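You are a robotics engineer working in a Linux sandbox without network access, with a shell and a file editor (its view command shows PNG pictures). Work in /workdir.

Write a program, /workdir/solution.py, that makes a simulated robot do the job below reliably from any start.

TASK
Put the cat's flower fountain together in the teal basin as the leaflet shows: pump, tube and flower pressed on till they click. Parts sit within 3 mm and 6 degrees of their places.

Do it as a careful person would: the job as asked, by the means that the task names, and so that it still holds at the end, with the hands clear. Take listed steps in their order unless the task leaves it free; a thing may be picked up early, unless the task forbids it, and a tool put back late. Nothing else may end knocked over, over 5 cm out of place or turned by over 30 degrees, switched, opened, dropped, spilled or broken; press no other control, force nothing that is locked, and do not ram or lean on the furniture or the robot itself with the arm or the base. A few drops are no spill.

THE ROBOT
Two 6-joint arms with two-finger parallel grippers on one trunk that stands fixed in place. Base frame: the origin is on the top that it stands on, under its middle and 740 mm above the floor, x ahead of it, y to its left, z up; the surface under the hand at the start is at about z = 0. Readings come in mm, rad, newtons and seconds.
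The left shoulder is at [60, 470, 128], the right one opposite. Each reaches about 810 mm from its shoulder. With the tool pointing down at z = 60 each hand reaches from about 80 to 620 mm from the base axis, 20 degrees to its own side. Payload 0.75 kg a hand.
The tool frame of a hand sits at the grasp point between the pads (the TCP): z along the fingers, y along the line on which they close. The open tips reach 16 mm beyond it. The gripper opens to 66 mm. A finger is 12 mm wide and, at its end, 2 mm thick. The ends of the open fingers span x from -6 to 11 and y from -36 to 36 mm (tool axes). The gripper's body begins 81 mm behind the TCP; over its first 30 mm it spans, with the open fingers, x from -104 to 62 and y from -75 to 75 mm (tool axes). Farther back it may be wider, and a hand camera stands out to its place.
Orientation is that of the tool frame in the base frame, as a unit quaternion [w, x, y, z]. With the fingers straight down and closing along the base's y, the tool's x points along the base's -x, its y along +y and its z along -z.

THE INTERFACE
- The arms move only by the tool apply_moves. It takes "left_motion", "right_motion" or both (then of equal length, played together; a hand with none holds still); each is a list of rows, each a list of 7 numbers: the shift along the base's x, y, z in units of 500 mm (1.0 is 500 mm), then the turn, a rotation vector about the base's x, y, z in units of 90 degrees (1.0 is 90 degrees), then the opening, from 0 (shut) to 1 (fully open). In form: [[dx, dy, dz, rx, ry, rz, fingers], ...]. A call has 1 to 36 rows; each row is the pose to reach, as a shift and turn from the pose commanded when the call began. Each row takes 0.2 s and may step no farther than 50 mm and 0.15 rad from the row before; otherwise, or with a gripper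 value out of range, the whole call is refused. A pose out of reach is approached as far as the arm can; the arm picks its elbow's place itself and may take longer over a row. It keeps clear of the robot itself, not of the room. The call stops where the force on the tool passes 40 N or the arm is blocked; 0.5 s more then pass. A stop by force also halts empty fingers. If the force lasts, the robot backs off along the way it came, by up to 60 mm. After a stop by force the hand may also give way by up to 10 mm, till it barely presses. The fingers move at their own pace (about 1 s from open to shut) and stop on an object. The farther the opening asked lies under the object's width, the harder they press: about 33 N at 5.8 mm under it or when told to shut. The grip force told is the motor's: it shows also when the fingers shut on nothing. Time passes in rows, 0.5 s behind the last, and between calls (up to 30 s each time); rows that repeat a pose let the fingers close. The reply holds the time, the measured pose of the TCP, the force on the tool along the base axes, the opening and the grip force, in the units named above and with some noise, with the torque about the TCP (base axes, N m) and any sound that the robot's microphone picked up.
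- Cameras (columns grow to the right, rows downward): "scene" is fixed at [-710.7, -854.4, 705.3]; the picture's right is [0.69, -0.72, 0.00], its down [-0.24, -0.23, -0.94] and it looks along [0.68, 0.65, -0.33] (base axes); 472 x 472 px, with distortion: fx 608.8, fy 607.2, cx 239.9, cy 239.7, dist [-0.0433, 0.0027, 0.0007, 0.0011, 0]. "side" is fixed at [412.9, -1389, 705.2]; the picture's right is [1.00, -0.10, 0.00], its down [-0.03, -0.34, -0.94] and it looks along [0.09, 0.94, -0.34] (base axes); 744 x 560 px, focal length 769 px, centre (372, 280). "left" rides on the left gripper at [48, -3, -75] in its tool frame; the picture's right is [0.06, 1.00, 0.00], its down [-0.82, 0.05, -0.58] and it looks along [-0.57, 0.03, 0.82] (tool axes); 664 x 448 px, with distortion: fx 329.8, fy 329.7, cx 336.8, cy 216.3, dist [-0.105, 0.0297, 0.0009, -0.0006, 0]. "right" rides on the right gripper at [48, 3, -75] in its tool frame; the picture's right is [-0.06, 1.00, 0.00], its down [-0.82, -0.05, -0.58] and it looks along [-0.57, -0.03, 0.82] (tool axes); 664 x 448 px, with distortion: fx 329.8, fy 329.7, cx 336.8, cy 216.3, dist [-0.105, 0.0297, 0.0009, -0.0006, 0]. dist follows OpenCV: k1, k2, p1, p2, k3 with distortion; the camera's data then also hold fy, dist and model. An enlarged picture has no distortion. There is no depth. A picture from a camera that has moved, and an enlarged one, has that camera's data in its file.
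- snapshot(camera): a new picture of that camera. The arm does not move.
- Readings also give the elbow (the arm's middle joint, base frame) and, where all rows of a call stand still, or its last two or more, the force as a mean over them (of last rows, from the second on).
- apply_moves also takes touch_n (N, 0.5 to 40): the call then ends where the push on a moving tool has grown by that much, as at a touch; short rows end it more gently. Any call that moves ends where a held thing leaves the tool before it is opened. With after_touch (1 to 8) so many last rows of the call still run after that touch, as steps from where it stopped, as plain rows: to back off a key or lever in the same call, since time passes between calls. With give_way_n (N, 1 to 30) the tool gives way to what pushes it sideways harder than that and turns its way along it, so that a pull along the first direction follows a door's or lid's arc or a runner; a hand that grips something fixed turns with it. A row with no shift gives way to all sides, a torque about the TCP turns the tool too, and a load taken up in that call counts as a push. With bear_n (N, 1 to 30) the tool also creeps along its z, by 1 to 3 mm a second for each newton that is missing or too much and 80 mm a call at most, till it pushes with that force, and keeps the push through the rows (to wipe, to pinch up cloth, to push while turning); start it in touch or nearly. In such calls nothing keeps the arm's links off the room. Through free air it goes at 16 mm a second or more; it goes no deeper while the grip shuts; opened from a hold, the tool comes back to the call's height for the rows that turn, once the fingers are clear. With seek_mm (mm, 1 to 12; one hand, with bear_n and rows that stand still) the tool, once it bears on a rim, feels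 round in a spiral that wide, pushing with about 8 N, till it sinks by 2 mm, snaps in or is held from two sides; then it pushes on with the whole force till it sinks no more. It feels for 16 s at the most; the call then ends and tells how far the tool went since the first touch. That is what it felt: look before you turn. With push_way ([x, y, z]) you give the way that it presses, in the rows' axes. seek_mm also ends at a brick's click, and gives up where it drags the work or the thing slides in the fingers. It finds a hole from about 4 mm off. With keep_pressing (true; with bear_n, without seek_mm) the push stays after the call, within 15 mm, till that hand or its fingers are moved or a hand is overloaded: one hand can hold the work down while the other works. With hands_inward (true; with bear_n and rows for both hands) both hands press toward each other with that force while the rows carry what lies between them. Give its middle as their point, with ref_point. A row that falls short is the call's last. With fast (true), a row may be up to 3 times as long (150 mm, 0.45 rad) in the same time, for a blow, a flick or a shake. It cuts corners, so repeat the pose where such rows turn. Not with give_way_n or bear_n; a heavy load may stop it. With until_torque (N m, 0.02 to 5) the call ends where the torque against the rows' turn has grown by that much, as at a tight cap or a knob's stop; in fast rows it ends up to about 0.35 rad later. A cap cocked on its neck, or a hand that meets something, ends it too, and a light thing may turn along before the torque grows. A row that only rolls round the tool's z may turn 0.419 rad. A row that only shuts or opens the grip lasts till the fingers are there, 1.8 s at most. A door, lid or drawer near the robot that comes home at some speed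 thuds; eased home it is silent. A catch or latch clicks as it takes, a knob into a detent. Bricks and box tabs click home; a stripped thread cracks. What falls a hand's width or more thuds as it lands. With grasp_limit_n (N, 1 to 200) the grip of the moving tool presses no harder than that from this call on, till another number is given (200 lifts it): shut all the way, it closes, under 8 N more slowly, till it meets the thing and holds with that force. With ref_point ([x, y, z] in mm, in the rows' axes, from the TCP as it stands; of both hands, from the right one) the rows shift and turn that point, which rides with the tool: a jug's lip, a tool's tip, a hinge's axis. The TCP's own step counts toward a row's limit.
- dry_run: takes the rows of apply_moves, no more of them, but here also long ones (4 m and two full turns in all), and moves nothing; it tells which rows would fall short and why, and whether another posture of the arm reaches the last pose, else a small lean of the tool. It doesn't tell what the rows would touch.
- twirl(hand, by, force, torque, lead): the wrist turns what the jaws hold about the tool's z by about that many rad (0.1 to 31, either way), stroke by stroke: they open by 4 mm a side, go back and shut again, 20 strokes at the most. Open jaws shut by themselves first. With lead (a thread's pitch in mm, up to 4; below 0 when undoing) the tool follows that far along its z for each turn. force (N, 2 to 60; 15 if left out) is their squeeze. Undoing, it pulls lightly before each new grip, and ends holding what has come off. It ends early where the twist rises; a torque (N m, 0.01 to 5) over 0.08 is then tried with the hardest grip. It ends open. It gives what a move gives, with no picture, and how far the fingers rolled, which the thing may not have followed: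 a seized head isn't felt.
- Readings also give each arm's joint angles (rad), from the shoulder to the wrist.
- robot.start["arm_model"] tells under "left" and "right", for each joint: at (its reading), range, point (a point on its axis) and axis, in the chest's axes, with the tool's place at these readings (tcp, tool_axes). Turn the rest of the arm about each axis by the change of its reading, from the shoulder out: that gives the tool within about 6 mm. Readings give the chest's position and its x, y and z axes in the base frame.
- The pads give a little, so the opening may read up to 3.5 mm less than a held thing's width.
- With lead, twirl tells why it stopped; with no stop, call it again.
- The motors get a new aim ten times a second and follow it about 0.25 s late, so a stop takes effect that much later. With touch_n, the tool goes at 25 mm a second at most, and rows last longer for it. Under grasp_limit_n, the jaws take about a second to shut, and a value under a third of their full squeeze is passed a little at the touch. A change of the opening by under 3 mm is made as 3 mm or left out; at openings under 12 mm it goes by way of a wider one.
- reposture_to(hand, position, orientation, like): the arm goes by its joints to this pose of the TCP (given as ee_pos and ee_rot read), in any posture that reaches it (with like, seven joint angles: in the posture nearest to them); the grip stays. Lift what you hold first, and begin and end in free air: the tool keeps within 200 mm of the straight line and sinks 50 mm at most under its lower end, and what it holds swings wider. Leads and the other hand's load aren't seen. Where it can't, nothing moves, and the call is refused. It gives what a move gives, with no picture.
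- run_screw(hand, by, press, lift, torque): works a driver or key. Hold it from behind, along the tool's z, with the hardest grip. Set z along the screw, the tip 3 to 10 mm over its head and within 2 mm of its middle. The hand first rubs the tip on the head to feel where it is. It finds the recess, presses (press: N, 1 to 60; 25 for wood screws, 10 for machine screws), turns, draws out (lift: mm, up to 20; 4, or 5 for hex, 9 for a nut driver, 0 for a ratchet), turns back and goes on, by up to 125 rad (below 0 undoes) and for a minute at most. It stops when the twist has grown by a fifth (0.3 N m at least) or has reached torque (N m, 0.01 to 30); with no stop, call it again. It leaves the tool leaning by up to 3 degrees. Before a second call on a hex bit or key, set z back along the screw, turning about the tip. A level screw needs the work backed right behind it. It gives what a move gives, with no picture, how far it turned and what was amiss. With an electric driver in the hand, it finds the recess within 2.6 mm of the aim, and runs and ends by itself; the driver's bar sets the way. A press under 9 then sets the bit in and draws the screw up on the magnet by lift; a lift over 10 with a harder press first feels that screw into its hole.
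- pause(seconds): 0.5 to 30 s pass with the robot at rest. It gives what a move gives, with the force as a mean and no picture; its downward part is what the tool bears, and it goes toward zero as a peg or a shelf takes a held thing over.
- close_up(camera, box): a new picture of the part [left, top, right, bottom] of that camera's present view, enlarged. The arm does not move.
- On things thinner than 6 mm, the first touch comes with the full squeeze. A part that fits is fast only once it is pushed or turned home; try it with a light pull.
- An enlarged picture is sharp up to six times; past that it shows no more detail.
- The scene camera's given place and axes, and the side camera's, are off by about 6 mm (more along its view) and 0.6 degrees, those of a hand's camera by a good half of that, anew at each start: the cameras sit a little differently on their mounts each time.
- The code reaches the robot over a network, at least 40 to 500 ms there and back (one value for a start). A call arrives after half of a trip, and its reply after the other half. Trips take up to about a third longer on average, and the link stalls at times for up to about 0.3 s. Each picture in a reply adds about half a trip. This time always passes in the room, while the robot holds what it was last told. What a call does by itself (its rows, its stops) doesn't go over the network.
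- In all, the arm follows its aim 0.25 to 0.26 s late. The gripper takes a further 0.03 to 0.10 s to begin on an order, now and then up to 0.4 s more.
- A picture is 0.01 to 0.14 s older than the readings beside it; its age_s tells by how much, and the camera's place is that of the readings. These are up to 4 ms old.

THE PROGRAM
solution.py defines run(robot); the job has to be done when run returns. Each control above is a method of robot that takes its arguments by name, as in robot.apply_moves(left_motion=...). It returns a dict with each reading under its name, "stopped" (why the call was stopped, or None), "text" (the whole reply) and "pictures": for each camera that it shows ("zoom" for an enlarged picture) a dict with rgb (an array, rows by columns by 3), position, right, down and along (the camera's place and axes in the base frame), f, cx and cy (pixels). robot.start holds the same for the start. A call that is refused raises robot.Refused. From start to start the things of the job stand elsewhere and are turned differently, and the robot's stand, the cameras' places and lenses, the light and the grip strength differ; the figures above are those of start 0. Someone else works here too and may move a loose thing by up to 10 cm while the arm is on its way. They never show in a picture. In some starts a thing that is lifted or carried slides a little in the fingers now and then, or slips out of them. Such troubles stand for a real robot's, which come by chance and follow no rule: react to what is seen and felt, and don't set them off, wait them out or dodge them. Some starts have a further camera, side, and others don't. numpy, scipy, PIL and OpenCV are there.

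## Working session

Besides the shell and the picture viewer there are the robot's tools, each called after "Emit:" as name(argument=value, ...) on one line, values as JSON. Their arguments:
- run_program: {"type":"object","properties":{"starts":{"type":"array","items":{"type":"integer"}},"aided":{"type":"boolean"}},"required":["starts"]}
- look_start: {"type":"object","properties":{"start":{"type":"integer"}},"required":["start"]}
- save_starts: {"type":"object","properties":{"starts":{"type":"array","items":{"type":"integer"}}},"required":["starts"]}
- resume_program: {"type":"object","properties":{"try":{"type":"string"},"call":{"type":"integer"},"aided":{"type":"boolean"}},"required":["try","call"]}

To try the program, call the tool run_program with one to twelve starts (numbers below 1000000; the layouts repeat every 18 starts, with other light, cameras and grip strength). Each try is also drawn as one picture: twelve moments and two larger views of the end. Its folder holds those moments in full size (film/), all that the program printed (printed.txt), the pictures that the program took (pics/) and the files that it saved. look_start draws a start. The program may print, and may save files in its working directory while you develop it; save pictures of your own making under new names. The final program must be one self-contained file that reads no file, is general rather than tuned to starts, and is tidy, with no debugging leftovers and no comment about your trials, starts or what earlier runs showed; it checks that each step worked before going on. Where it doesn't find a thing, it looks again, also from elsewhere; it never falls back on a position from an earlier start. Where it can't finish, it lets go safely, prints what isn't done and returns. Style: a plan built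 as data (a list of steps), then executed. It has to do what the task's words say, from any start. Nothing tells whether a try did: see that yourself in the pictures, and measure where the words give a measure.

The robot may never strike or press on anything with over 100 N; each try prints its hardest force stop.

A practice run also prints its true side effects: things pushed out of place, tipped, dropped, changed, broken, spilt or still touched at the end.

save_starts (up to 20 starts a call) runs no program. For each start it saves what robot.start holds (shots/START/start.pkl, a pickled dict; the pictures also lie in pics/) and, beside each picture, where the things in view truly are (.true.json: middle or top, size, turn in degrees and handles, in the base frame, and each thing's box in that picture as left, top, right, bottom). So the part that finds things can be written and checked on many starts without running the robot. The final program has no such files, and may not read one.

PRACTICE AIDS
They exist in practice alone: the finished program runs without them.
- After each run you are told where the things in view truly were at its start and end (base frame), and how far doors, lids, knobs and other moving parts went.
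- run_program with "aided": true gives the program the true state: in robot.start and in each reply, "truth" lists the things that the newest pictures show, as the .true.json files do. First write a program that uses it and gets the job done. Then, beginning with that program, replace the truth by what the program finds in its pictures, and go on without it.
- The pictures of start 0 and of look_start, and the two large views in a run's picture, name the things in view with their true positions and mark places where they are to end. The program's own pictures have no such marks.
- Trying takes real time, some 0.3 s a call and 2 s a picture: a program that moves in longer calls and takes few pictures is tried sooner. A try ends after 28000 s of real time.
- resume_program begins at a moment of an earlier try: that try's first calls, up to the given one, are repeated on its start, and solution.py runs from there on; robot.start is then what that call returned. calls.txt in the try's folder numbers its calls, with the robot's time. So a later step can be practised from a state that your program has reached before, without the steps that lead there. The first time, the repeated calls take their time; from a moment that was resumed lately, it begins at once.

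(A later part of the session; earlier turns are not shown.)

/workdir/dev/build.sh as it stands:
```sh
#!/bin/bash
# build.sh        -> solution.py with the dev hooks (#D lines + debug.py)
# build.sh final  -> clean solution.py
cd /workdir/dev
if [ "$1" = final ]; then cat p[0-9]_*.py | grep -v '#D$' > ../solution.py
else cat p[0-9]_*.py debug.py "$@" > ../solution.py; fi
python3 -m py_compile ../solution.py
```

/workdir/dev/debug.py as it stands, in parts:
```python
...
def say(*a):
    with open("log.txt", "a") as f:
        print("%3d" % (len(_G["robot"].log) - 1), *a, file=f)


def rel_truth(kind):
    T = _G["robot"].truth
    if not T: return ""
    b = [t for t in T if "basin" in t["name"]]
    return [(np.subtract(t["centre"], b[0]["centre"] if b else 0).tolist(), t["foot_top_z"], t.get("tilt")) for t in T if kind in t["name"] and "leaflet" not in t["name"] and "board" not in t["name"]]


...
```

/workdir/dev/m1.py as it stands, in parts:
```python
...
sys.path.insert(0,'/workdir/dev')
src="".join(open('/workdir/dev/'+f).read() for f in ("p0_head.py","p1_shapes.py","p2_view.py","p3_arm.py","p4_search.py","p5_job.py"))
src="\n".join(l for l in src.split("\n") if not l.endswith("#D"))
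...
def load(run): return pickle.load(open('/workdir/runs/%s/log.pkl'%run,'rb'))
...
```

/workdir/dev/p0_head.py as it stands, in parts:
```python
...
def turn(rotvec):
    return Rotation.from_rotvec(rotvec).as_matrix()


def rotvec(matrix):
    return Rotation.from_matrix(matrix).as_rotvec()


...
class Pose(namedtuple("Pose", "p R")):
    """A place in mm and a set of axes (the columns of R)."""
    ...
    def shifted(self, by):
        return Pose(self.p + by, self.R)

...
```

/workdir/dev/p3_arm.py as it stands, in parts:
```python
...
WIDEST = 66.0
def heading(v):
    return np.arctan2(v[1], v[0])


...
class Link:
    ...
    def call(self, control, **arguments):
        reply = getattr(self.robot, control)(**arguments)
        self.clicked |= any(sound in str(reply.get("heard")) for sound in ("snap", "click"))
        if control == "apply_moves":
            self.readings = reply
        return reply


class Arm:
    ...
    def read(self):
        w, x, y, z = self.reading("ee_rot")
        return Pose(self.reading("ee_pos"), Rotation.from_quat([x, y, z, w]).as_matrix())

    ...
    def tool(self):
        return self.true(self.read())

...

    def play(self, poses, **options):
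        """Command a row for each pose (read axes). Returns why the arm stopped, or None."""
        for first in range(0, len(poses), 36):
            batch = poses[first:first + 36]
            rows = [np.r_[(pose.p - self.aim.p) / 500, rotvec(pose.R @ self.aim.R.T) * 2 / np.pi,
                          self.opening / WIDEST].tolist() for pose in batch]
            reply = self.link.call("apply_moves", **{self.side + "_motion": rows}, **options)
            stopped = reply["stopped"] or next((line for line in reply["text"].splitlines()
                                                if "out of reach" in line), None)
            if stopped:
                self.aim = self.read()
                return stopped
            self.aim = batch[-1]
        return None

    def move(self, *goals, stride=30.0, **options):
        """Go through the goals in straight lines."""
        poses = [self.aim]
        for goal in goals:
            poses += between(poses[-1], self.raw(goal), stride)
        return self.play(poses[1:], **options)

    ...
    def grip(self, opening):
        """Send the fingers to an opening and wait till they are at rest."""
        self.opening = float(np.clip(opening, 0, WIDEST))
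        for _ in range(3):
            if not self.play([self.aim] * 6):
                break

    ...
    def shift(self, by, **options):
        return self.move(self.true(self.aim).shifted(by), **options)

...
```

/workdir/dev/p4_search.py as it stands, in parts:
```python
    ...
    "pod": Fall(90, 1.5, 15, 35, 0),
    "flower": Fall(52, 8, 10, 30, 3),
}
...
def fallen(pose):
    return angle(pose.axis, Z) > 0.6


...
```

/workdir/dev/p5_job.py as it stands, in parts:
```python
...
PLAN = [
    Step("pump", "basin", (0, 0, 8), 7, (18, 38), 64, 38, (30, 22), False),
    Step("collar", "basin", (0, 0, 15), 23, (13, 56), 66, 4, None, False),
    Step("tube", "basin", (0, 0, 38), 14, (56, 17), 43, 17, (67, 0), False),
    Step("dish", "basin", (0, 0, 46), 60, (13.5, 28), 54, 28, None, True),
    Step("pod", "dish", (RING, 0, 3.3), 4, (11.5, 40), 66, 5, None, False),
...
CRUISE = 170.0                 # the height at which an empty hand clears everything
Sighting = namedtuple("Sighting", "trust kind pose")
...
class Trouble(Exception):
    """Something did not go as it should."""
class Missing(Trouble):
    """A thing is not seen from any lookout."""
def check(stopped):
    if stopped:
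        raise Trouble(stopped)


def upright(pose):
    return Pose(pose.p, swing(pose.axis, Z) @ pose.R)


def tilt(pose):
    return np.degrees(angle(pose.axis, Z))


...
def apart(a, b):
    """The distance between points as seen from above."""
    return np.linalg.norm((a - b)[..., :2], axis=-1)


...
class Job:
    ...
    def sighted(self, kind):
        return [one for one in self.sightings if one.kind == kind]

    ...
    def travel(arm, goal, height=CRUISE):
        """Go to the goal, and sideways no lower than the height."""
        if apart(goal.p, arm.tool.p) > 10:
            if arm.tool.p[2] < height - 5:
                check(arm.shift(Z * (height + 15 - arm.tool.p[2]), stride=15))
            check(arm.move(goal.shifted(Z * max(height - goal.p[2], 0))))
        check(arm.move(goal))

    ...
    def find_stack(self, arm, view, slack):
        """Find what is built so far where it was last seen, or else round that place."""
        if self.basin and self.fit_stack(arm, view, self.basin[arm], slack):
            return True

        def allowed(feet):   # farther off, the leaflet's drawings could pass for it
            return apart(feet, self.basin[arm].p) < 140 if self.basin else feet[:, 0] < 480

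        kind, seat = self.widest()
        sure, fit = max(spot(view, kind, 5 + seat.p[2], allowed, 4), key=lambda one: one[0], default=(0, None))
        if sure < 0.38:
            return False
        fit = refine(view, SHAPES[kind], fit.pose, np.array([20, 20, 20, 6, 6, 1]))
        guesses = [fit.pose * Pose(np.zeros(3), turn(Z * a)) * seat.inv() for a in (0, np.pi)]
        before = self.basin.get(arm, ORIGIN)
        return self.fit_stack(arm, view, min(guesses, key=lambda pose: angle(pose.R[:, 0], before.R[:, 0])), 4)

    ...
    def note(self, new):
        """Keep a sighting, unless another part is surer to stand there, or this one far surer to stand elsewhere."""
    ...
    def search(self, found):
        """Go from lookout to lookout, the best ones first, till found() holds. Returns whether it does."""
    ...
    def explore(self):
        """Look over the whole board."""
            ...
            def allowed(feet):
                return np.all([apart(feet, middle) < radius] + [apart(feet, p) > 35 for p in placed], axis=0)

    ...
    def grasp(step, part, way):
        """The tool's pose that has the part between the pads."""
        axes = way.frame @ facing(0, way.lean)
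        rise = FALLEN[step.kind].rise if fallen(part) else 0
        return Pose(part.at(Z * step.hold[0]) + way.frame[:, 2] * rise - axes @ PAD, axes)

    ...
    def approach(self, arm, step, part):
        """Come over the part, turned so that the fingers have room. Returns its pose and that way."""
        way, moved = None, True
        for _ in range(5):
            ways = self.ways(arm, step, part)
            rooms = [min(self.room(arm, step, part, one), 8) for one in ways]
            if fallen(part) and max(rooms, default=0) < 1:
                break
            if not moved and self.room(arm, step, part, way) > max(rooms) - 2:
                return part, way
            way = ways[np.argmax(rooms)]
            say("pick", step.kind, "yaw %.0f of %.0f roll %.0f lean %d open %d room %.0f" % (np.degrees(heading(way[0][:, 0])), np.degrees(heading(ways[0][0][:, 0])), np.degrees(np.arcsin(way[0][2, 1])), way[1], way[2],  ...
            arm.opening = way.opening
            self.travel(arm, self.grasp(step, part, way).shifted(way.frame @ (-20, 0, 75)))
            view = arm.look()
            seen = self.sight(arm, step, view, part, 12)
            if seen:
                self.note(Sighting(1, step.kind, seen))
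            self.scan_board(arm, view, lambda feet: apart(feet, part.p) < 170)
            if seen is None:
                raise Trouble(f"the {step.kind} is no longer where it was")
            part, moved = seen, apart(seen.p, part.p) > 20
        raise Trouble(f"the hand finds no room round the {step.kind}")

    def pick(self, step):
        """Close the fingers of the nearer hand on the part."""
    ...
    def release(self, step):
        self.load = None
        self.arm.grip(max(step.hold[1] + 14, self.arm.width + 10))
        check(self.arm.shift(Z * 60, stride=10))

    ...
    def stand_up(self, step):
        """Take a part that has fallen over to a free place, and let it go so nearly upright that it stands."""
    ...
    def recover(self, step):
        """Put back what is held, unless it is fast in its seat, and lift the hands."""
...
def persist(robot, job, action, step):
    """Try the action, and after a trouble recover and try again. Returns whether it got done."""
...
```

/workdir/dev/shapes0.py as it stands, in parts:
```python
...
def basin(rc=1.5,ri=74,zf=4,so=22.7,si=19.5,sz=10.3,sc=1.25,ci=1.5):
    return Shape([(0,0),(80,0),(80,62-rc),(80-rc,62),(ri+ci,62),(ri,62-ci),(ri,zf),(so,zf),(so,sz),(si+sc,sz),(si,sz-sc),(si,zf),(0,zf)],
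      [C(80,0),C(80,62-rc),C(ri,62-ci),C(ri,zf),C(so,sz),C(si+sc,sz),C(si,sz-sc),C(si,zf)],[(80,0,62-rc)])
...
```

Emit:
run_program(starts=[100])

```text
start 100: the program ran to its end; ended at 1 s after 3 calls; force stops 0; side effects: none; picture: runs/042_start100/film.png
truly, at the start (base frame, mm): fountain basin middle [251.0, 9.0, 39.0], turned -84.0 degrees; foam collar middle [244.0, 154.0, 19.0], turned -84.0 degrees; filter dish middle [325.0, 289.0, 18.0], turned -84.0 degrees; charcoal pod middle [190.0, -120.0, 15.0], turned -84.0 degrees; charcoal pod middle [269.0, -132.0, 15.0], turned -84.0 degrees; drinking disc middle [377.0, -252.0, 21.0], turned -84.0 degrees; fountain pump middle [166.0, 123.0, 30.0], turned -84.0 degrees; riser tube middle [170.0, 197.0, 42.0], turned -84.0 degrees; flower spout middle [209.0, -208.0, 24.0], turned -84.0 degrees; flower fountain board middle [293.0, 13.0, 12.0], turned -84.0 degrees; flower fountain leaflet middle [630.0, 361.0, 133.0], turned -85.0 degrees; green t-shirt middle [361.0, -502.0, 32.0], its own corners (two of the hem, then the upper outer ends) [[365.0, -581.0, 1.0], [357.0, -509.0, 1.0], [459.0, -453.0, 1.0], [284.0, -557.0, 1.0]], the middle of its top edge [383.0, -418.0, 5.0], 20% lying open
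truly, at the end (base frame, mm): fountain basin middle [251.0, 9.0, 39.0], turned -84.0 degrees; foam collar middle [244.0, 154.0, 19.0], turned -84.0 degrees; filter dish middle [325.0, 289.0, 18.0], turned -84.0 degrees; charcoal pod middle [190.0, -120.0, 15.0], turned -84.0 degrees; charcoal pod middle [269.0, -132.0, 15.0], turned -84.0 degrees; drinking disc middle [377.0, -252.0, 21.0], turned -84.0 degrees; fountain pump middle [166.0, 123.0, 30.0], turned -84.0 degrees; riser tube middle [170.0, 197.0, 42.0], turned -84.0 degrees; flower spout middle [209.0, -208.0, 24.0], turned -84.0 degrees; flower fountain board middle [293.0, 13.0, 12.0], turned -84.0 degrees; flower fountain leaflet middle [630.0, 361.0, 133.0], turned -85.0 degrees; green t-shirt middle [361.0, -502.0, 32.0], its own corners (two of the hem, then the upper outer ends) [[365.0, -581.0, 1.0], [357.0, -509.0, 1.0], [459.0, -453.0, 1.0], [284.0, -557.0, 1.0]], the middle of its top edge [383.0, -418.0, 5.0], 20% lying open
{'stopped': None, 'text': 'every row is in reach', 'every row is in reach': '', 'pictures': {}}
{'stopped': None, 'text': 'every row is in reach', 'every row is in reach': '', 'pictures': {}}
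{'stopped': None, 'text': 'left hand would fall short: row 1, 2 (row 1: the arm is stretched; short by 293.0 mm and 0.524 rad; no clear posture reaches the last pose from here)', 'left hand would fall short': 'row 1, 2 (row 1: the arm is stretched; short by 293.0 mm and 0.524 rad; no clear posture reaches the last pose from here)', 'pictures': {}}
```

```bash
cd /workdir/dev; python3 - <<'E'
def sub(f,a,b):
    s=open(f).read(); assert s.count(a)==1,(f,a,s.count(a)); open(f,'w').write(s.replace(a,b))
sub('p3_arm.py','''    def play(self, poses, **options):
        """Command a row for each pose (read axes). Returns why the arm stopped, or None."""
        for first in range(0, len(poses), 36):
            batch = poses[first:first + 36]
            rows = [np.r_[(pose.p - self.aim.p) / 500, rotvec(pose.R @ self.aim.R.T) * 2 / np.pi,
                          self.opening / WIDEST].tolist() for pose in batch]
            reply = self.link.call("apply_moves", **{self.side + "_motion": rows}, **options)
''','''    def motion(self, poses):
        """A row for each pose (read axes), as the argument of a move."""
        return {self.side + "_motion": [np.r_[(pose.p - self.aim.p) / 500, rotvec(pose.R @ self.aim.R.T) * 2 / np.pi,
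                                              self.opening / WIDEST].tolist() for pose in poses]}

    def reaches(self, *goals):
        return "fall short" not in self.link.call("dry_run", **self.motion(map(self.raw, goals)))["text"]

    def play(self, poses, **options):
        """Command a row for each pose (read axes). Returns why the arm stopped or fell short, or None."""
        for first in range(0, len(poses), 36):
            batch = poses[first:first + 36]
            reply = self.link.call("apply_moves", **self.motion(batch), **options)
''')
sub('p5_job.py','''        """Come over the part, turned so that the fingers have room. Returns its pose and that way."""
        way, moved = None, True
        for _ in range(5):
            ways = self.ways(arm, step, part)
            rooms = [min(self.room(arm, step, part, one), 8) for one in ways]
            if fallen(part) and max(rooms, default=0) < 1:
                break
            if not moved and self.room(arm, step, part, way) > max(rooms) - 2:
                return part, way
            way = ways[np.argmax(rooms)]
            say("pick", step.kind, "yaw %.0f of %.0f roll %.0f lean %d open %d room %.0f" % (np.degrees(heading(way[0][:, 0])), np.degrees(heading(ways[0][0][:, 0])), np.degrees(np.arcsin(way[0][2, 1])), way[1], way[2], self.room(arm, step, part, way)))  #D
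            arm.opening = way.opening
            self.travel(arm, self.grasp(step, part, way).shifted(way.frame @ (-20, 0, 75)))
''','''        """Come over the part, turned so that the fingers have room. Returns its pose and that way."""
        def room(way):
            return min(self.room(arm, step, part, way), 8)

        def hover(way):
            return self.grasp(step, part, way).shifted(way.frame @ (-20, 0, 75))

        def in_reach(way):
            return arm.reaches(hover(way).shifted(Z * (CRUISE - hover(way).p[2])), hover(way),
                               self.grasp(step, part, way))

        way, moved = None, True
        for _ in range(5):
            ways = sorted(self.ways(arm, step, part), key=room, reverse=True)
            best = next(filter(in_reach, [one for one in ways if room(one) > 1 or not fallen(part)]), None)
            if best is None:
                break
            if not moved and room(way) > room(best) - 2:
                return part, way
            way = best
            say("pick", step.kind, "choice %d yaw %.0f of %.0f roll %.0f lean %d open %d room %.0f" % ([w is way for w in ways].index(True), np.degrees(heading(way[0][:, 0])), np.degrees(heading(self.ways(arm, step, part)[0][0][:, 0])), np.degrees(np.arcsin(way[0][2, 1])), way[1], way[2], self.room(arm, step, part, way)))  #D
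            arm.opening = way.opening
            self.travel(arm, hover(way))
''')
sub('p5_job.py','''        raise Trouble(f"the hand finds no room round the {step.kind}")''','''        raise Trouble(f"the hand cannot get round the {step.kind}")''')
sub('p5_job.py','''            return apart(feet, self.basin[arm].p) < 140 if self.basin else feet[:, 0] < 480
''','''            if self.basin:
                return apart(feet, self.basin[arm].p) < 140
            return np.all([apart(feet, one.shoulder) < 680 for one in self.arms], axis=0)
''')
sub('p5_job.py','''        def allowed(feet):   # farther off, the leaflet's drawings could pass for it''','''        def allowed(feet):   # the leaflet's drawings, farther off, could pass for it''')
sub('p5_job.py','''"""Find what is built so far where it was last seen, or else round that place."""''','''"""Find what is built so far at or round its last place, or at first within reach of both hands."""''')
E
python3 - <<'E'
print(sorted([(1,'a'),(2,'b'),(1,'c'),(2,'d')],key=lambda x:x[0],reverse=True))
E
cat > e_flower.py <<'E'


def assemble(robot):
    """Dev only: take the flower off its peg and put it back, several times; then drop it from a tilt and stand it up."""
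    job = Job(robot)
    job.explore()
    step = PLAN[-1]
    for k in range(3):
        try:
            job.search(lambda: job.sighted("flower"))
            job.pick(step)
            say("HELD", job.load.held.p, rel_truth("flower"))
            pose = job.arm.tool * job.load.held
            if k < 2:
                job.release(step)
                job.note(Sighting(1, "flower", upright(pose)))
        except Trouble as t:
            say("TROUBLE", t); print(t)
            job.recover(step)
    arm = job.arm
    dice = np.random.default_rng(int(abs(job.basin[job.arm].p[0]) * 1000))
    check(arm.shift(Z * 40, stride=15))
    a = dice.uniform(-3.1, 3.1)
    tip = turn(np.array([np.sin(a), np.cos(a), 0]) * np.radians(25))
    arm.move(Pose(arm.tool.p + (-15, -25, -5), tip @ arm.tool.R))
    arm.grip(WIDEST)
    job.load = None
    job.recover(step)
    job.lost = {"flower"}

    def right_it(step):
        if not job.search(lambda: job.sighted("flower")):
            raise Missing("not found")
        say("FOUND", job.sighted("flower")[0].pose.p, tilt(job.sighted("flower")[0].pose), rel_truth("flower"))
        if fallen(job.sighted("flower")[0].pose):
            job.stand_up(step)
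        job.pick(step)
        say("REPICKED", job.load.held.p, rel_truth("flower"))
        job.release(step)
    print("righted", persist(robot, job, right_it, step))
E
./build.sh e_flower.py
```

```text
[(2, 'b'), (2, 'd'), (1, 'a'), (1, 'c')]
```

Emit:
run_program(starts=[154,155,134,141,138,149], aided=true)

```text
start 154: the program ran to its end; ended at 197 s after 97 calls; force stops 0; side effects: none; picture: runs/043_start154/film.png
truly, at the start (base frame, mm): fountain basin middle [251.0, 9.0, 39.0], turned -84.0 degrees; foam collar middle [244.0, 154.0, 19.0], turned -84.0 degrees; filter dish middle [325.0, 289.0, 18.0], turned -84.0 degrees; charcoal pod middle [190.0, -120.0, 15.0], turned -84.0 degrees; charcoal pod middle [269.0, -132.0, 15.0], turned -84.0 degrees; drinking disc middle [377.0, -252.0, 21.0], turned -84.0 degrees; fountain pump middle [166.0, 123.0, 30.0], turned -84.0 degrees; riser tube middle [170.0, 197.0, 42.0], turned -84.0 degrees; flower spout middle [209.0, -208.0, 24.0], turned -84.0 degrees; flower fountain board middle [293.0, 13.0, 12.0], turned -84.0 degrees; flower fountain leaflet middle [630.0, 361.0, 133.0], turned -85.0 degrees; resin cartridge middle [422.0, -205.0, -142.0], turned -90.0 degrees; filter base middle [366.0, 70.0, -141.0], turned -90.0 degrees; water purifier board middle [310.0, 70.0, -168.0], turned -90.0 degrees; green t-shirt middle [361.0, -502.0, 32.0], its own corners (two of the hem, then the upper outer ends) [[365.0, -581.0, 1.0], [357.0, -509.0, 1.0], [459.0, -453.0, 1.0], [284.0, -557.0, 1.0]], the middle of its top edge [383.0, -418.0, 5.0], 20% lying open
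truly, at the end (base frame, mm): fountain basin middle [251.0, 9.0, 39.0], turned -84.0 degrees; foam collar middle [244.0, 154.0, 19.0], turned -84.0 degrees; filter dish middle [325.0, 289.0, 18.0], turned -84.0 degrees; charcoal pod middle [190.0, -120.0, 15.0], turned -84.0 degrees; charcoal pod middle [269.0, -132.0, 15.0], turned -84.0 degrees; drinking disc middle [377.0, -252.0, 21.0], turned -84.0 degrees; fountain pump middle [166.0, 123.0, 30.0], turned -84.0 degrees; riser tube middle [170.0, 197.0, 42.0], turned -84.0 degrees; flower spout middle [199.0, -240.0, 24.0], turned -78.0 degrees; flower fountain board middle [293.0, 13.0, 12.0], turned -84.0 degrees; green t-shirt middle [361.0, -502.0, 32.0], its own corners (two of the hem, then the upper outer ends) [[365.0, -581.0, 1.0], [357.0, -509.0, 1.0], [459.0, -453.0, 1.0], [284.0, -557.0, 1.0]], the middle of its top edge [383.0, -418.0, 5.0], 20% lying open; resin cartridge middle [422.0, -205.0, -142.0], turned -90.0 degrees; flower fountain leaflet middle [630.0, 361.0, 133.0], turned -85.0 degrees; water purifier board middle [310.0, 70.0, -168.0], turned -90.0 degrees; filter base middle [366.0, 70.0, -141.0], turned -90.0 degrees
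truly, parts that move: brown carton left bottom flap turns from 90 (shut) to 0 (open) degrees: 0 at the start, 0 to 0 on the way, 0 at the end
righted True

start 155: the program ran to its end; ended at 199 s after 97 calls; force stops 0; side effects: none; picture: runs/043_start155/film.png
truly, at the start (base frame, mm): fountain basin middle [265.0, 22.0, 39.0], turned -86.0 degrees; foam collar middle [263.0, 167.0, 19.0], turned -86.0 degrees; filter dish middle [347.0, 299.0, 18.0], turned -86.0 degrees; charcoal pod middle [199.0, -105.0, 15.0], turned -86.0 degrees; charcoal pod middle [278.0, -120.0, 15.0], turned -86.0 degrees; drinking disc middle [382.0, -244.0, 21.0], turned -86.0 degrees; fountain pump middle [183.0, 139.0, 30.0], turned -86.0 degrees; riser tube middle [190.0, 212.0, 42.0], turned -86.0 degrees; flower spout middle [215.0, -194.0, 24.0], turned -86.0 degrees; flower fountain board middle [307.0, 24.0, 12.0], turned -86.0 degrees; flower fountain leaflet middle [662.0, 357.0, 133.0], turned -89.0 degrees; water purifier board middle [310.0, 70.0, -168.0], turned -90.0 degrees
truly, at the end (base frame, mm): fountain basin middle [265.0, 22.0, 39.0], turned -86.0 degrees; foam collar middle [263.0, 167.0, 19.0], turned -86.0 degrees; filter dish middle [347.0, 299.0, 18.0], turned -86.0 degrees; charcoal pod middle [199.0, -105.0, 15.0], turned -86.0 degrees; charcoal pod middle [278.0, -120.0, 15.0], turned -86.0 degrees; drinking disc middle [382.0, -244.0, 21.0], turned -86.0 degrees; fountain pump middle [183.0, 139.0, 30.0], turned -86.0 degrees; riser tube middle [190.0, 212.0, 42.0], turned -86.0 degrees; flower spout middle [194.0, -205.0, 24.0], turned -97.0 degrees; flower fountain board middle [307.0, 24.0, 12.0],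 turned -86.0 degrees; green t-shirt middle [361.0, -502.0, 32.0], its own corners (two of the hem, then the upper outer ends) [[365.0, -581.0, 1.0], [357.0, -509.0, 1.0], [459.0, -453.0, 1.0], [284.0, -557.0, 1.0]], the middle of its top edge [383.0, -418.0, 5.0], 20% lying open; flower fountain leaflet middle [662.0, 357.0, 133.0], turned -89.0 degrees; water purifier board middle [310.0, 70.0, -168.0], turned -90.0 degrees
righted True

start 134: the program ran to its end; ended at 377 s after 145 calls; force stops 0; side effects: none; picture: runs/043_start134/film.png
truly, at the start (base frame, mm): fountain basin middle [265.0, -25.0, 39.0], turned -90.0 degrees; foam collar middle [272.0, 120.0, 19.0], turned -90.0 degrees; filter dish middle [366.0, 247.0, 18.0], turned -90.0 degrees; charcoal pod middle [190.0, -147.0, 15.0], turned -90.0 degrees; charcoal pod middle [268.0, -167.0, 15.0], turned -90.0 degrees; drinking disc middle [364.0, -297.0, 21.0], turned -90.0 degrees; fountain pump middle [191.0, 97.0, 30.0], turned -90.0 degrees; riser tube middle [202.0, 170.0, 42.0], turned -90.0 degrees; flower spout middle [201.0, -237.0, 24.0], turned -90.0 degrees; flower fountain board middle [307.0, -25.0, 12.0], turned -90.0 degrees; green t-shirt middle [361.0, -502.0, 32.0], its own corners (two of the hem, then the upper outer ends) [[365.0, -581.0, 1.0], [357.0, -509.0, 1.0], [459.0, -453.0, 1.0], [284.0, -557.0, 1.0]], the middle of its top edge [383.0, -418.0, 5.0], 20% lying open; flower fountain leaflet middle [666.0, 364.0, 133.0], turned -91.0 degrees
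truly, at the end (base frame, mm): fountain basin middle [265.0, -25.0, 39.0], turned -90.0 degrees; foam collar middle [272.0, 120.0, 19.0], turned -90.0 degrees; filter dish middle [366.0, 247.0, 18.0], turned -90.0 degrees; charcoal pod middle [190.0, -147.0, 15.0], turned -90.0 degrees; charcoal pod middle [268.0, -167.0, 15.0], turned -90.0 degrees; drinking disc middle [364.0, -297.0, 21.0], turned -90.0 degrees; fountain pump middle [191.0, 97.0, 30.0], turned -90.0 degrees; riser tube middle [202.0, 170.0, 42.0], turned -90.0 degrees; flower spout middle [133.0, -261.0, 16.0], turned -79.0 degrees; flower fountain board middle [307.0, -25.0, 12.0], turned -90.0 degrees; green t-shirt middle [361.0, -502.0, 32.0], its own corners (two of the hem, then the upper outer ends) [[365.0, -581.0, 1.0], [357.0, -509.0, 1.0], [459.0, -453.0, 1.0], [284.0, -557.0, 1.0]], the middle of its top edge [383.0, -418.0, 5.0], 20% lying open; flower fountain leaflet middle [666.0, 364.0, 133.0], turned -91.0 degrees
At the flower: stopped in row 5 (right hand): the held thing left the tool; the commanded pose is now the measured one
righted True

start 141: the program ran to its end; ended at 193 s after 96 calls; force stops 0; side effects: none; picture: runs/043_start141/film.png
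truly, at the start (base frame, mm): fountain basin middle [260.0, 14.0, 39.0], turned -91.0 degrees; foam collar middle [270.0, 158.0, 19.0], turned -91.0 degrees; filter dish middle [365.0, 284.0, 18.0], turned -91.0 degrees; charcoal pod middle [184.0, -107.0, 15.0], turned -91.0 degrees; charcoal pod middle [262.0, -128.0, 15.0], turned -91.0 degrees; drinking disc middle [356.0, -260.0, 21.0], turned -91.0 degrees; fountain pump middle [189.0, 137.0, 30.0], turned -91.0 degrees; riser tube middle [201.0, 210.0, 42.0], turned -91.0 degrees; flower spout middle [194.0, -197.0, 24.0], turned -91.0 degrees; flower fountain board middle [302.0, 13.0, 12.0], turned -91.0 degrees; water purifier board middle [310.0, 70.0, -168.0], turned -90.0 degrees; flower fountain leaflet middle [662.0, 356.0, 133.0], turned -92.0 degrees
truly, at the end (base frame, mm): fountain basin middle [260.0, 14.0, 39.0], turned -91.0 degrees; foam collar middle [270.0, 158.0, 19.0], turned -91.0 degrees; filter dish middle [365.0, 284.0, 18.0], turned -91.0 degrees; charcoal pod middle [184.0, -107.0, 15.0], turned -91.0 degrees; charcoal pod middle [262.0, -128.0, 15.0], turned -91.0 degrees; drinking disc middle [356.0, -260.0, 21.0], turned -91.0 degrees; fountain pump middle [189.0, 137.0, 30.0], turned -91.0 degrees; riser tube middle [201.0, 210.0, 42.0], turned -91.0 degrees; flower spout middle [163.0, -213.0, 24.0], turned -104.0 degrees; flower fountain board middle [302.0, 13.0, 12.0], turned -91.0 degrees; green t-shirt middle [361.0, -502.0, 32.0], its own corners (two of the hem, then the upper outer ends) [[365.0, -581.0, 1.0], [357.0, -509.0, 1.0], [459.0, -453.0, 1.0], [284.0, -557.0, 1.0]], the middle of its top edge [383.0, -418.0, 5.0], 20% lying open; flower fountain leaflet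 middle [662.0, 356.0, 133.0], turned -92.0 degrees; water purifier board middle [310.0, 70.0, -168.0], turned -90.0 degrees
righted True

start 138: the program ran to its end; ended at 275 s after 120 calls; force stops 0; side effects: none; picture: runs/043_start138/film.png
truly, at the start (base frame, mm): fountain basin middle [271.0, -13.0, 39.0], turned -88.0 degrees; foam collar middle [273.0, 132.0, 19.0], turned -88.0 degrees; filter dish middle [361.0, 263.0, 18.0], turned -88.0 degrees; charcoal pod middle [201.0, -137.0, 15.0], turned -88.0 degrees; charcoal pod middle [280.0, -155.0, 15.0], turned -88.0 degrees; drinking disc middle [381.0, -281.0, 21.0], turned -88.0 degrees; fountain pump middle [193.0, 107.0, 30.0], turned -88.0 degrees; riser tube middle [201.0, 180.0, 42.0], turned -88.0 degrees; flower spout middle [216.0, -227.0, 24.0], turned -88.0 degrees; flower fountain board middle [313.0, -11.0, 12.0], turned -88.0 degrees; filter housing middle [418.0, 342.0, -110.0], turned -90.0 degrees; filter base middle [366.0, 70.0, -141.0], turned -90.0 degrees; water purifier board middle [310.0, 70.0, -168.0], turned -90.0 degrees; flower fountain leaflet middle [659.0, 361.0, 133.0], turned -90.0 degrees; resin cartridge middle [422.0, -205.0, -142.0], turned -90.0 degrees; green t-shirt middle [361.0, -502.0, 32.0], its own corners (two of the hem, then the upper outer ends) [[365.0, -581.0, 1.0], [357.0, -509.0, 1.0], [459.0, -453.0, 1.0], [284.0, -557.0, 1.0]], the middle of its top edge [383.0, -418.0, 5.0], 20% lying open
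truly, at the end (base frame, mm): fountain basin middle [271.0, -13.0, 39.0], turned -88.0 degrees; foam collar middle [273.0, 132.0, 19.0], turned -88.0 degrees; filter dish middle [361.0, 263.0, 18.0], turned -88.0 degrees; charcoal pod middle [201.0, -137.0, 15.0], turned -88.0 degrees; charcoal pod middle [280.0, -155.0, 15.0], turned -88.0 degrees; drinking disc middle [381.0, -281.0, 21.0], turned -88.0 degrees; fountain pump middle [193.0, 107.0, 30.0], turned -88.0 degrees; riser tube middle [201.0, 180.0, 42.0], turned -88.0 degrees; flower spout middle [147.0, -242.0, 16.0], turned -91.0 degrees; flower fountain board middle [313.0, -11.0, 12.0], turned -88.0 degrees; green t-shirt middle [361.0, -502.0, 32.0], its own corners (two of the hem, then the upper outer ends) [[365.0, -581.0, 1.0], [357.0, -509.0, 1.0], [459.0, -453.0, 1.0], [284.0, -557.0, 1.0]], the middle of its top edge [383.0, -418.0, 5.0], 20% lying open; filter housing middle [418.0, 342.0, -110.0], turned -90.0 degrees; flower fountain leaflet middle [659.0, 361.0, 133.0], turned -90.0 degrees; resin cartridge middle [422.0, -205.0, -142.0], turned -90.0 degrees; brown carton left top flap middle [235.0, -30.0, -284.0], turned to 0.0 degrees (shut 90.0, open 0.0); water purifier board middle [310.0, 70.0, -168.0], turned -90.0 degrees
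truly, parts that move: brown carton left top flap turns from 90 (shut) to 0 (open) degrees: 0 at the start, 0 to 0 on the way, 0 at the end
righted True

start 149: the program ran to its end; ended at 198 s after 103 calls; force stops 0; side effects: none; picture: runs/043_start149/film.png
truly, at the start (base frame, mm): fountain basin middle [271.0, 17.0, 39.0], turned -97.0 degrees; foam collar middle [294.0, 160.0, 19.0], turned -97.0 degrees; filter dish middle [401.0, 276.0, 18.0], turned -97.0 degrees; charcoal pod middle [183.0, -96.0, 15.0], turned -97.0 degrees; charcoal pod middle [259.0, -125.0, 15.0], turned -97.0 degrees; drinking disc middle [339.0, -265.0, 21.0], turned -97.0 degrees; fountain pump middle [211.0, 147.0, 30.0], turned -97.0 degrees; riser tube middle [230.0, 218.0, 42.0], turned -97.0 degrees; flower spout middle [184.0, -186.0, 24.0], turned -97.0 degrees; flower fountain board middle [312.0, 12.0, 12.0], turned -97.0 degrees; flower fountain leaflet middle [635.0, 360.0, 133.0], turned -86.0 degrees; filter housing middle [418.0, 342.0, -110.0], turned -90.0 degrees; resin cartridge middle [422.0, -205.0, -142.0], turned -90.0 degrees; filter base middle [366.0, 70.0, -141.0], turned -90.0 degrees; water purifier board middle [310.0, 70.0, -168.0], turned -90.0 degrees
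truly, at the end (base frame, mm): fountain basin middle [271.0, 17.0, 39.0], turned -97.0 degrees; foam collar middle [294.0, 160.0, 19.0], turned -97.0 degrees; filter dish middle [401.0, 276.0, 18.0], turned -97.0 degrees; charcoal pod middle [183.0, -96.0, 15.0], turned -97.0 degrees; charcoal pod middle [259.0, -125.0, 15.0], turned -97.0 degrees; drinking disc middle [339.0, -265.0, 21.0], turned -97.0 degrees; fountain pump middle [211.0, 147.0, 30.0], turned -97.0 degrees; riser tube middle [230.0, 218.0, 42.0], turned -97.0 degrees; flower spout middle [187.0, -218.0, 24.0], turned -107.0 degrees; flower fountain board middle [312.0, 12.0, 12.0], turned -97.0 degrees; resin cartridge middle [422.0, -205.0, -142.0], turned -90.0 degrees; flower fountain leaflet middle [635.0, 360.0, 133.0], turned -86.0 degrees; filter housing middle [418.0, 342.0, -110.0], turned -90.0 degrees; green t-shirt middle [361.0, -502.0, 32.0], its own corners (two of the hem, then the upper outer ends) [[365.0, -581.0, 1.0], [357.0, -509.0, 1.0], [459.0, -453.0, 1.0], [284.0, -557.0, 1.0]], the middle of its top edge [383.0, -418.0, 5.0], 20% lying open; water purifier board middle [310.0, 70.0, -168.0], turned -90.0 degrees; filter base middle [366.0, 70.0, -141.0], turned -90.0 degrees
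righted True
```

```bash
cd /workdir; for d in runs/043_start*; do echo == $d; grep -E "pick|down|gripped|TROUBLE|FOUND|STAND|STOPPED|see flower" $d/log.txt | sed -E 's/ +\[[0-9]+\] see flower score ([0-9.]+) seen ([0-9]+).*/ s\1\/\2/' | cut -c1-150 | tr '\n' '|' | sed 's/|\([0-9 ]*pick\)/\n\1/g' | cut -c1-420; echo; done
```

```text
== runs/043_start134
 33 pick flower choice 0 yaw 65 of 65 roll 0 lean 12 open 36 room 53| 36 s0.75/567| 41 s0.74/577| 43 s0.75/420| 43 down [ 0.3 -1.5 -0.1]| 44 gripped 20.6 27.0
 47 pick flower choice 0 yaw 65 of 65 roll 0 lean 12 open 36 room 52| 51 s0.77/547| 55 s0.75/569| 57 s0.74/422| 57 down [ 0.0 -1.0 -0.1]| 58 gripped 20.6 27.0
 61 pick flower choice 0 yaw 65 of 65 roll 0 lean 12 open 36 room 53| 65 s0.77/551| 69 s0.76/582| 71 s0.74/417| 71 down [ 0.6 -0.9  0.4]| 72 gripped 20.6 27.1|105 FOUND [ 140.2 -265.5    5.3] 48.41629828428998 [([-138.0, -241.0, -19.0], [-11.0, 52.0], 48)]
106 pick flower choice 0 yaw 180 of 180 roll 0 lean -10 open 36 room 76|109 s0.62/469|113 s0.67/464|115 s0.74/427|115 down [ 1.7 -0.6 -1.0]|116 gripped 20.6 26.9|116 STAND UP at [ 136.3 -263.8   -1.2] yaw 160 lean 30 room 63 [([-138.0, -240.0, -19.0], [-12.0, 52.0], 48)]|118 STOPPED stopped in row 5 (right hand): the held thing left the tool; the commanded pose is now the measured one|118 TROUBLE flower stopped in ro
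133 pick flower choice 0 yaw 65 of 65 roll 0 lean 12 open 36 room 75|136 s0.75/567|140 s0.76/594|142 s0.77/413|142 down [-1.4  0.2 -0.3]|143 gripped 20.6 26.9|

== runs/043_start138
 34 pick flower choice 0 yaw 65 of 65 roll 0 lean 12 open 36 room 54| 37 s0.81/581| 41 s0.78/576| 43 s0.77/439| 43 down [0.4 1.3 0.7]| 44 gripped 20.4 32.7
 47 pick flower choice 0 yaw 65 of 65 roll 0 lean 12 open 36 room 54| 51 s0.81/558| 54 s0.75/580| 56 s0.77/441| 56 down [ 0.3  0.7 -0.0]| 57 gripped 20.4 33.2
 60 pick flower choice 0 yaw 65 of 65 roll 0 lean 12 open 36 room 56| 64 s0.79/559| 67 s0.77/580| 69 s0.76/434| 69 down [-0.2  2.0 -0.2]| 70 gripped 20.4 33.0| 85 FOUND [ 147.6 -235.4    6.4] 48.226791979524585 [([-132.0, -224.0, -19.0], [-16.0, 57.0], 48)]
 86 pick flower choice 0 yaw 164 of 164 roll 0 lean -10 open 36 room 73| 89 s0.67/421| 93 s0.71/460| 95 s0.78/432| 95 down [ 0.7 -2.5 -0.4]| 96 gripped 20.4 33.4| 96 STAND UP at [ 143.9 -239.8   -2.0] yaw 160 lean 30 room 52 [([-132.0, -225.0, -19.0], [-16.0, 56.0], 48)]|102 STOPPED stopped in row 10 (right hand): the force on the tool changed by as much as was asked; the commanded pose now lies on the row's line, as
106 pick flower choice 0 yaw 65 of 65 roll 0 lean 12 open 36 room 90|110 s0.81/583|115 s0.80/584|117 s0.77/439|117 down [1.5 0.6 0.8]|118 gripped 20.4 32.5|

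== runs/043_start141
 33 pick flower choice 0 yaw 68 of 68 roll 0 lean 12 open 36 room 53| 36 s0.79/578| 40 s0.77/578| 42 s0.77/427| 42 down [ 0.9  1.6 -0.3]| 43 gripped 20.5 32.7
 46 pick flower choice 0 yaw 68 of 68 roll 0 lean 12 open 36 room 53| 50 s0.80/551| 53 s0.77/576| 55 s0.76/427| 55 down [ 0.8  1.4 -0.4]| 56 gripped 20.2 33.4
 59 pick flower choice 0 yaw 68 of 68 roll 0 lean 12 open 36 room 54| 63 s0.79/557| 66 s0.76/585| 68 s0.76/427| 68 down [ 2.5  0.4 -0.3]| 69 gripped 20.5 33.0| 84 FOUND [ 160.6 -210.6    4.6] 3.3978711773362166e-17 [([-98.0, -227.0, -15.0], [8.0, 40.0], 0)]
 85 pick flower choice 0 yaw 68 of 68 roll 0 lean 12 open 36 room 77| 88 s0.79/562| 91 s0.77/582| 93 s0.78/423| 93 down [ 0.5 -0.5 -0.4]| 94 gripped 20.5 32.6|

== runs/043_start149
 38 pick flower choice 0 yaw 68 of 68 roll 0 lean 16 open 36 room 58| 41 s0.83/563| 45 s0.81/586| 47 s0.82/532| 47 down [ 1.8  0.6 -0.6]| 48 gripped 20.5 25.8
 51 pick flower choice 0 yaw 68 of 68 roll 0 lean 16 open 36 room 55| 55 s0.84/547| 58 s0.81/578| 60 s0.82/541| 60 down [ 1.3  0.8 -0.6]| 61 gripped 20.5 26.0
 64 pick flower choice 0 yaw 68 of 68 roll 0 lean 16 open 36 room 56| 68 s0.84/550| 71 s0.82/572| 73 s0.81/410| 73 down [ 1.2  0.2 -0.4]| 74 gripped 20.5 25.4| 91 FOUND [ 184.2 -208.8    2.3] 2.0368468649359566e-17 [([-86.0, -229.0, -15.0], [8.0, 40.0], 0)]
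 92 pick flower choice 0 yaw 68 of 68 roll 0 lean 16 open 36 room 69| 95 s0.85/542| 98 s0.81/571|100 s0.81/413|100 down [0.8 1.4 0.3]|101 gripped 20.5 26.4|

== runs/043_start154
 33 pick flower choice 0 yaw 66 of 66 roll 0 lean 12 open 36 room 55| 36 s0.87/576| 40 s0.82/570| 42 s0.79/413| 42 down [-0.2 -1.0 -0.4]| 43 gripped 20.4 32.9
 46 pick flower choice 0 yaw 66 of 66 roll 0 lean 12 open 36 room 53| 50 s0.87/556| 53 s0.83/574| 55 s0.81/418| 55 down [ 1.1 -1.4 -0.1]| 56 gripped 20.4 32.9
 59 pick flower choice 0 yaw 66 of 66 roll 0 lean 12 open 36 room 54| 63 s0.86/557| 66 s0.83/583| 68 s0.79/413| 68 down [ 1.2 -1.6 -1.0]| 69 gripped 20.4 33.5| 85 FOUND [ 211.1 -245.3    4.6] 1.3977268713405608e-17 [([-51.0, -248.0, -15.0], [8.0, 40.0], 0)]
 86 pick flower choice 0 yaw 66 of 66 roll 0 lean 12 open 36 room 75| 89 s0.86/557| 92 s0.82/569| 94 s0.79/409| 94 down [ 1.0 -0.4 -0.3]| 95 gripped 20.4 33.2|

== runs/043_start155
 33 pick flower choice 0 yaw 67 of 67 roll 0 lean 16 open 36 room 55| 36 s0.83/556| 40 s0.78/572| 42 s0.79/511| 42 down [-0.2 -1.4 -0.3]| 43 gripped 20.4 26.3
 46 pick flower choice 0 yaw 67 of 67 roll 0 lean 16 open 36 room 52| 50 s0.83/527| 53 s0.78/569| 55 s0.79/574| 57 s0.80/520| 57 down [-0.6  0.7  0.2]| 58 gripped 20.4 26.9
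 61 pick flower choice 0 yaw 67 of 67 roll 0 lean 16 open 36 room 53| 65 s0.82/519| 68 s0.78/569| 70 s0.79/511| 70 down [-0.1 -1.2 -0.1]| 71 gripped 20.4 26.7| 83 FOUND [ 195.8 -202.6    5.0] 8.483728571807911e-17 [([-75.0, -222.0, -15.0], [8.0, 40.0], 0)]
 84 pick flower choice 0 yaw 67 of 67 roll 0 lean 16 open 36 room 66| 87 s0.81/528| 90 s0.76/578| 92 s0.77/577| 94 s0.78/511| 94 down [ 0.7 -0.4 -0.8]| 95 gripped 20.4 26.8|
```

```bash
cd /workdir/dev; sed -i 's/"flower": Fall(52, 8, 10, 30, 3)/"flower": Fall(52, 8, 10, 30, 2)/' p4_search.py; grep -n 'Fall(52' p4_search.py; ./build.sh; df -h /workdir | tail -1
```

```text
51:    "flower": Fall(52, 8, 10, 30, 2),
/dev/vda        252G   18G   64G  22% /
```

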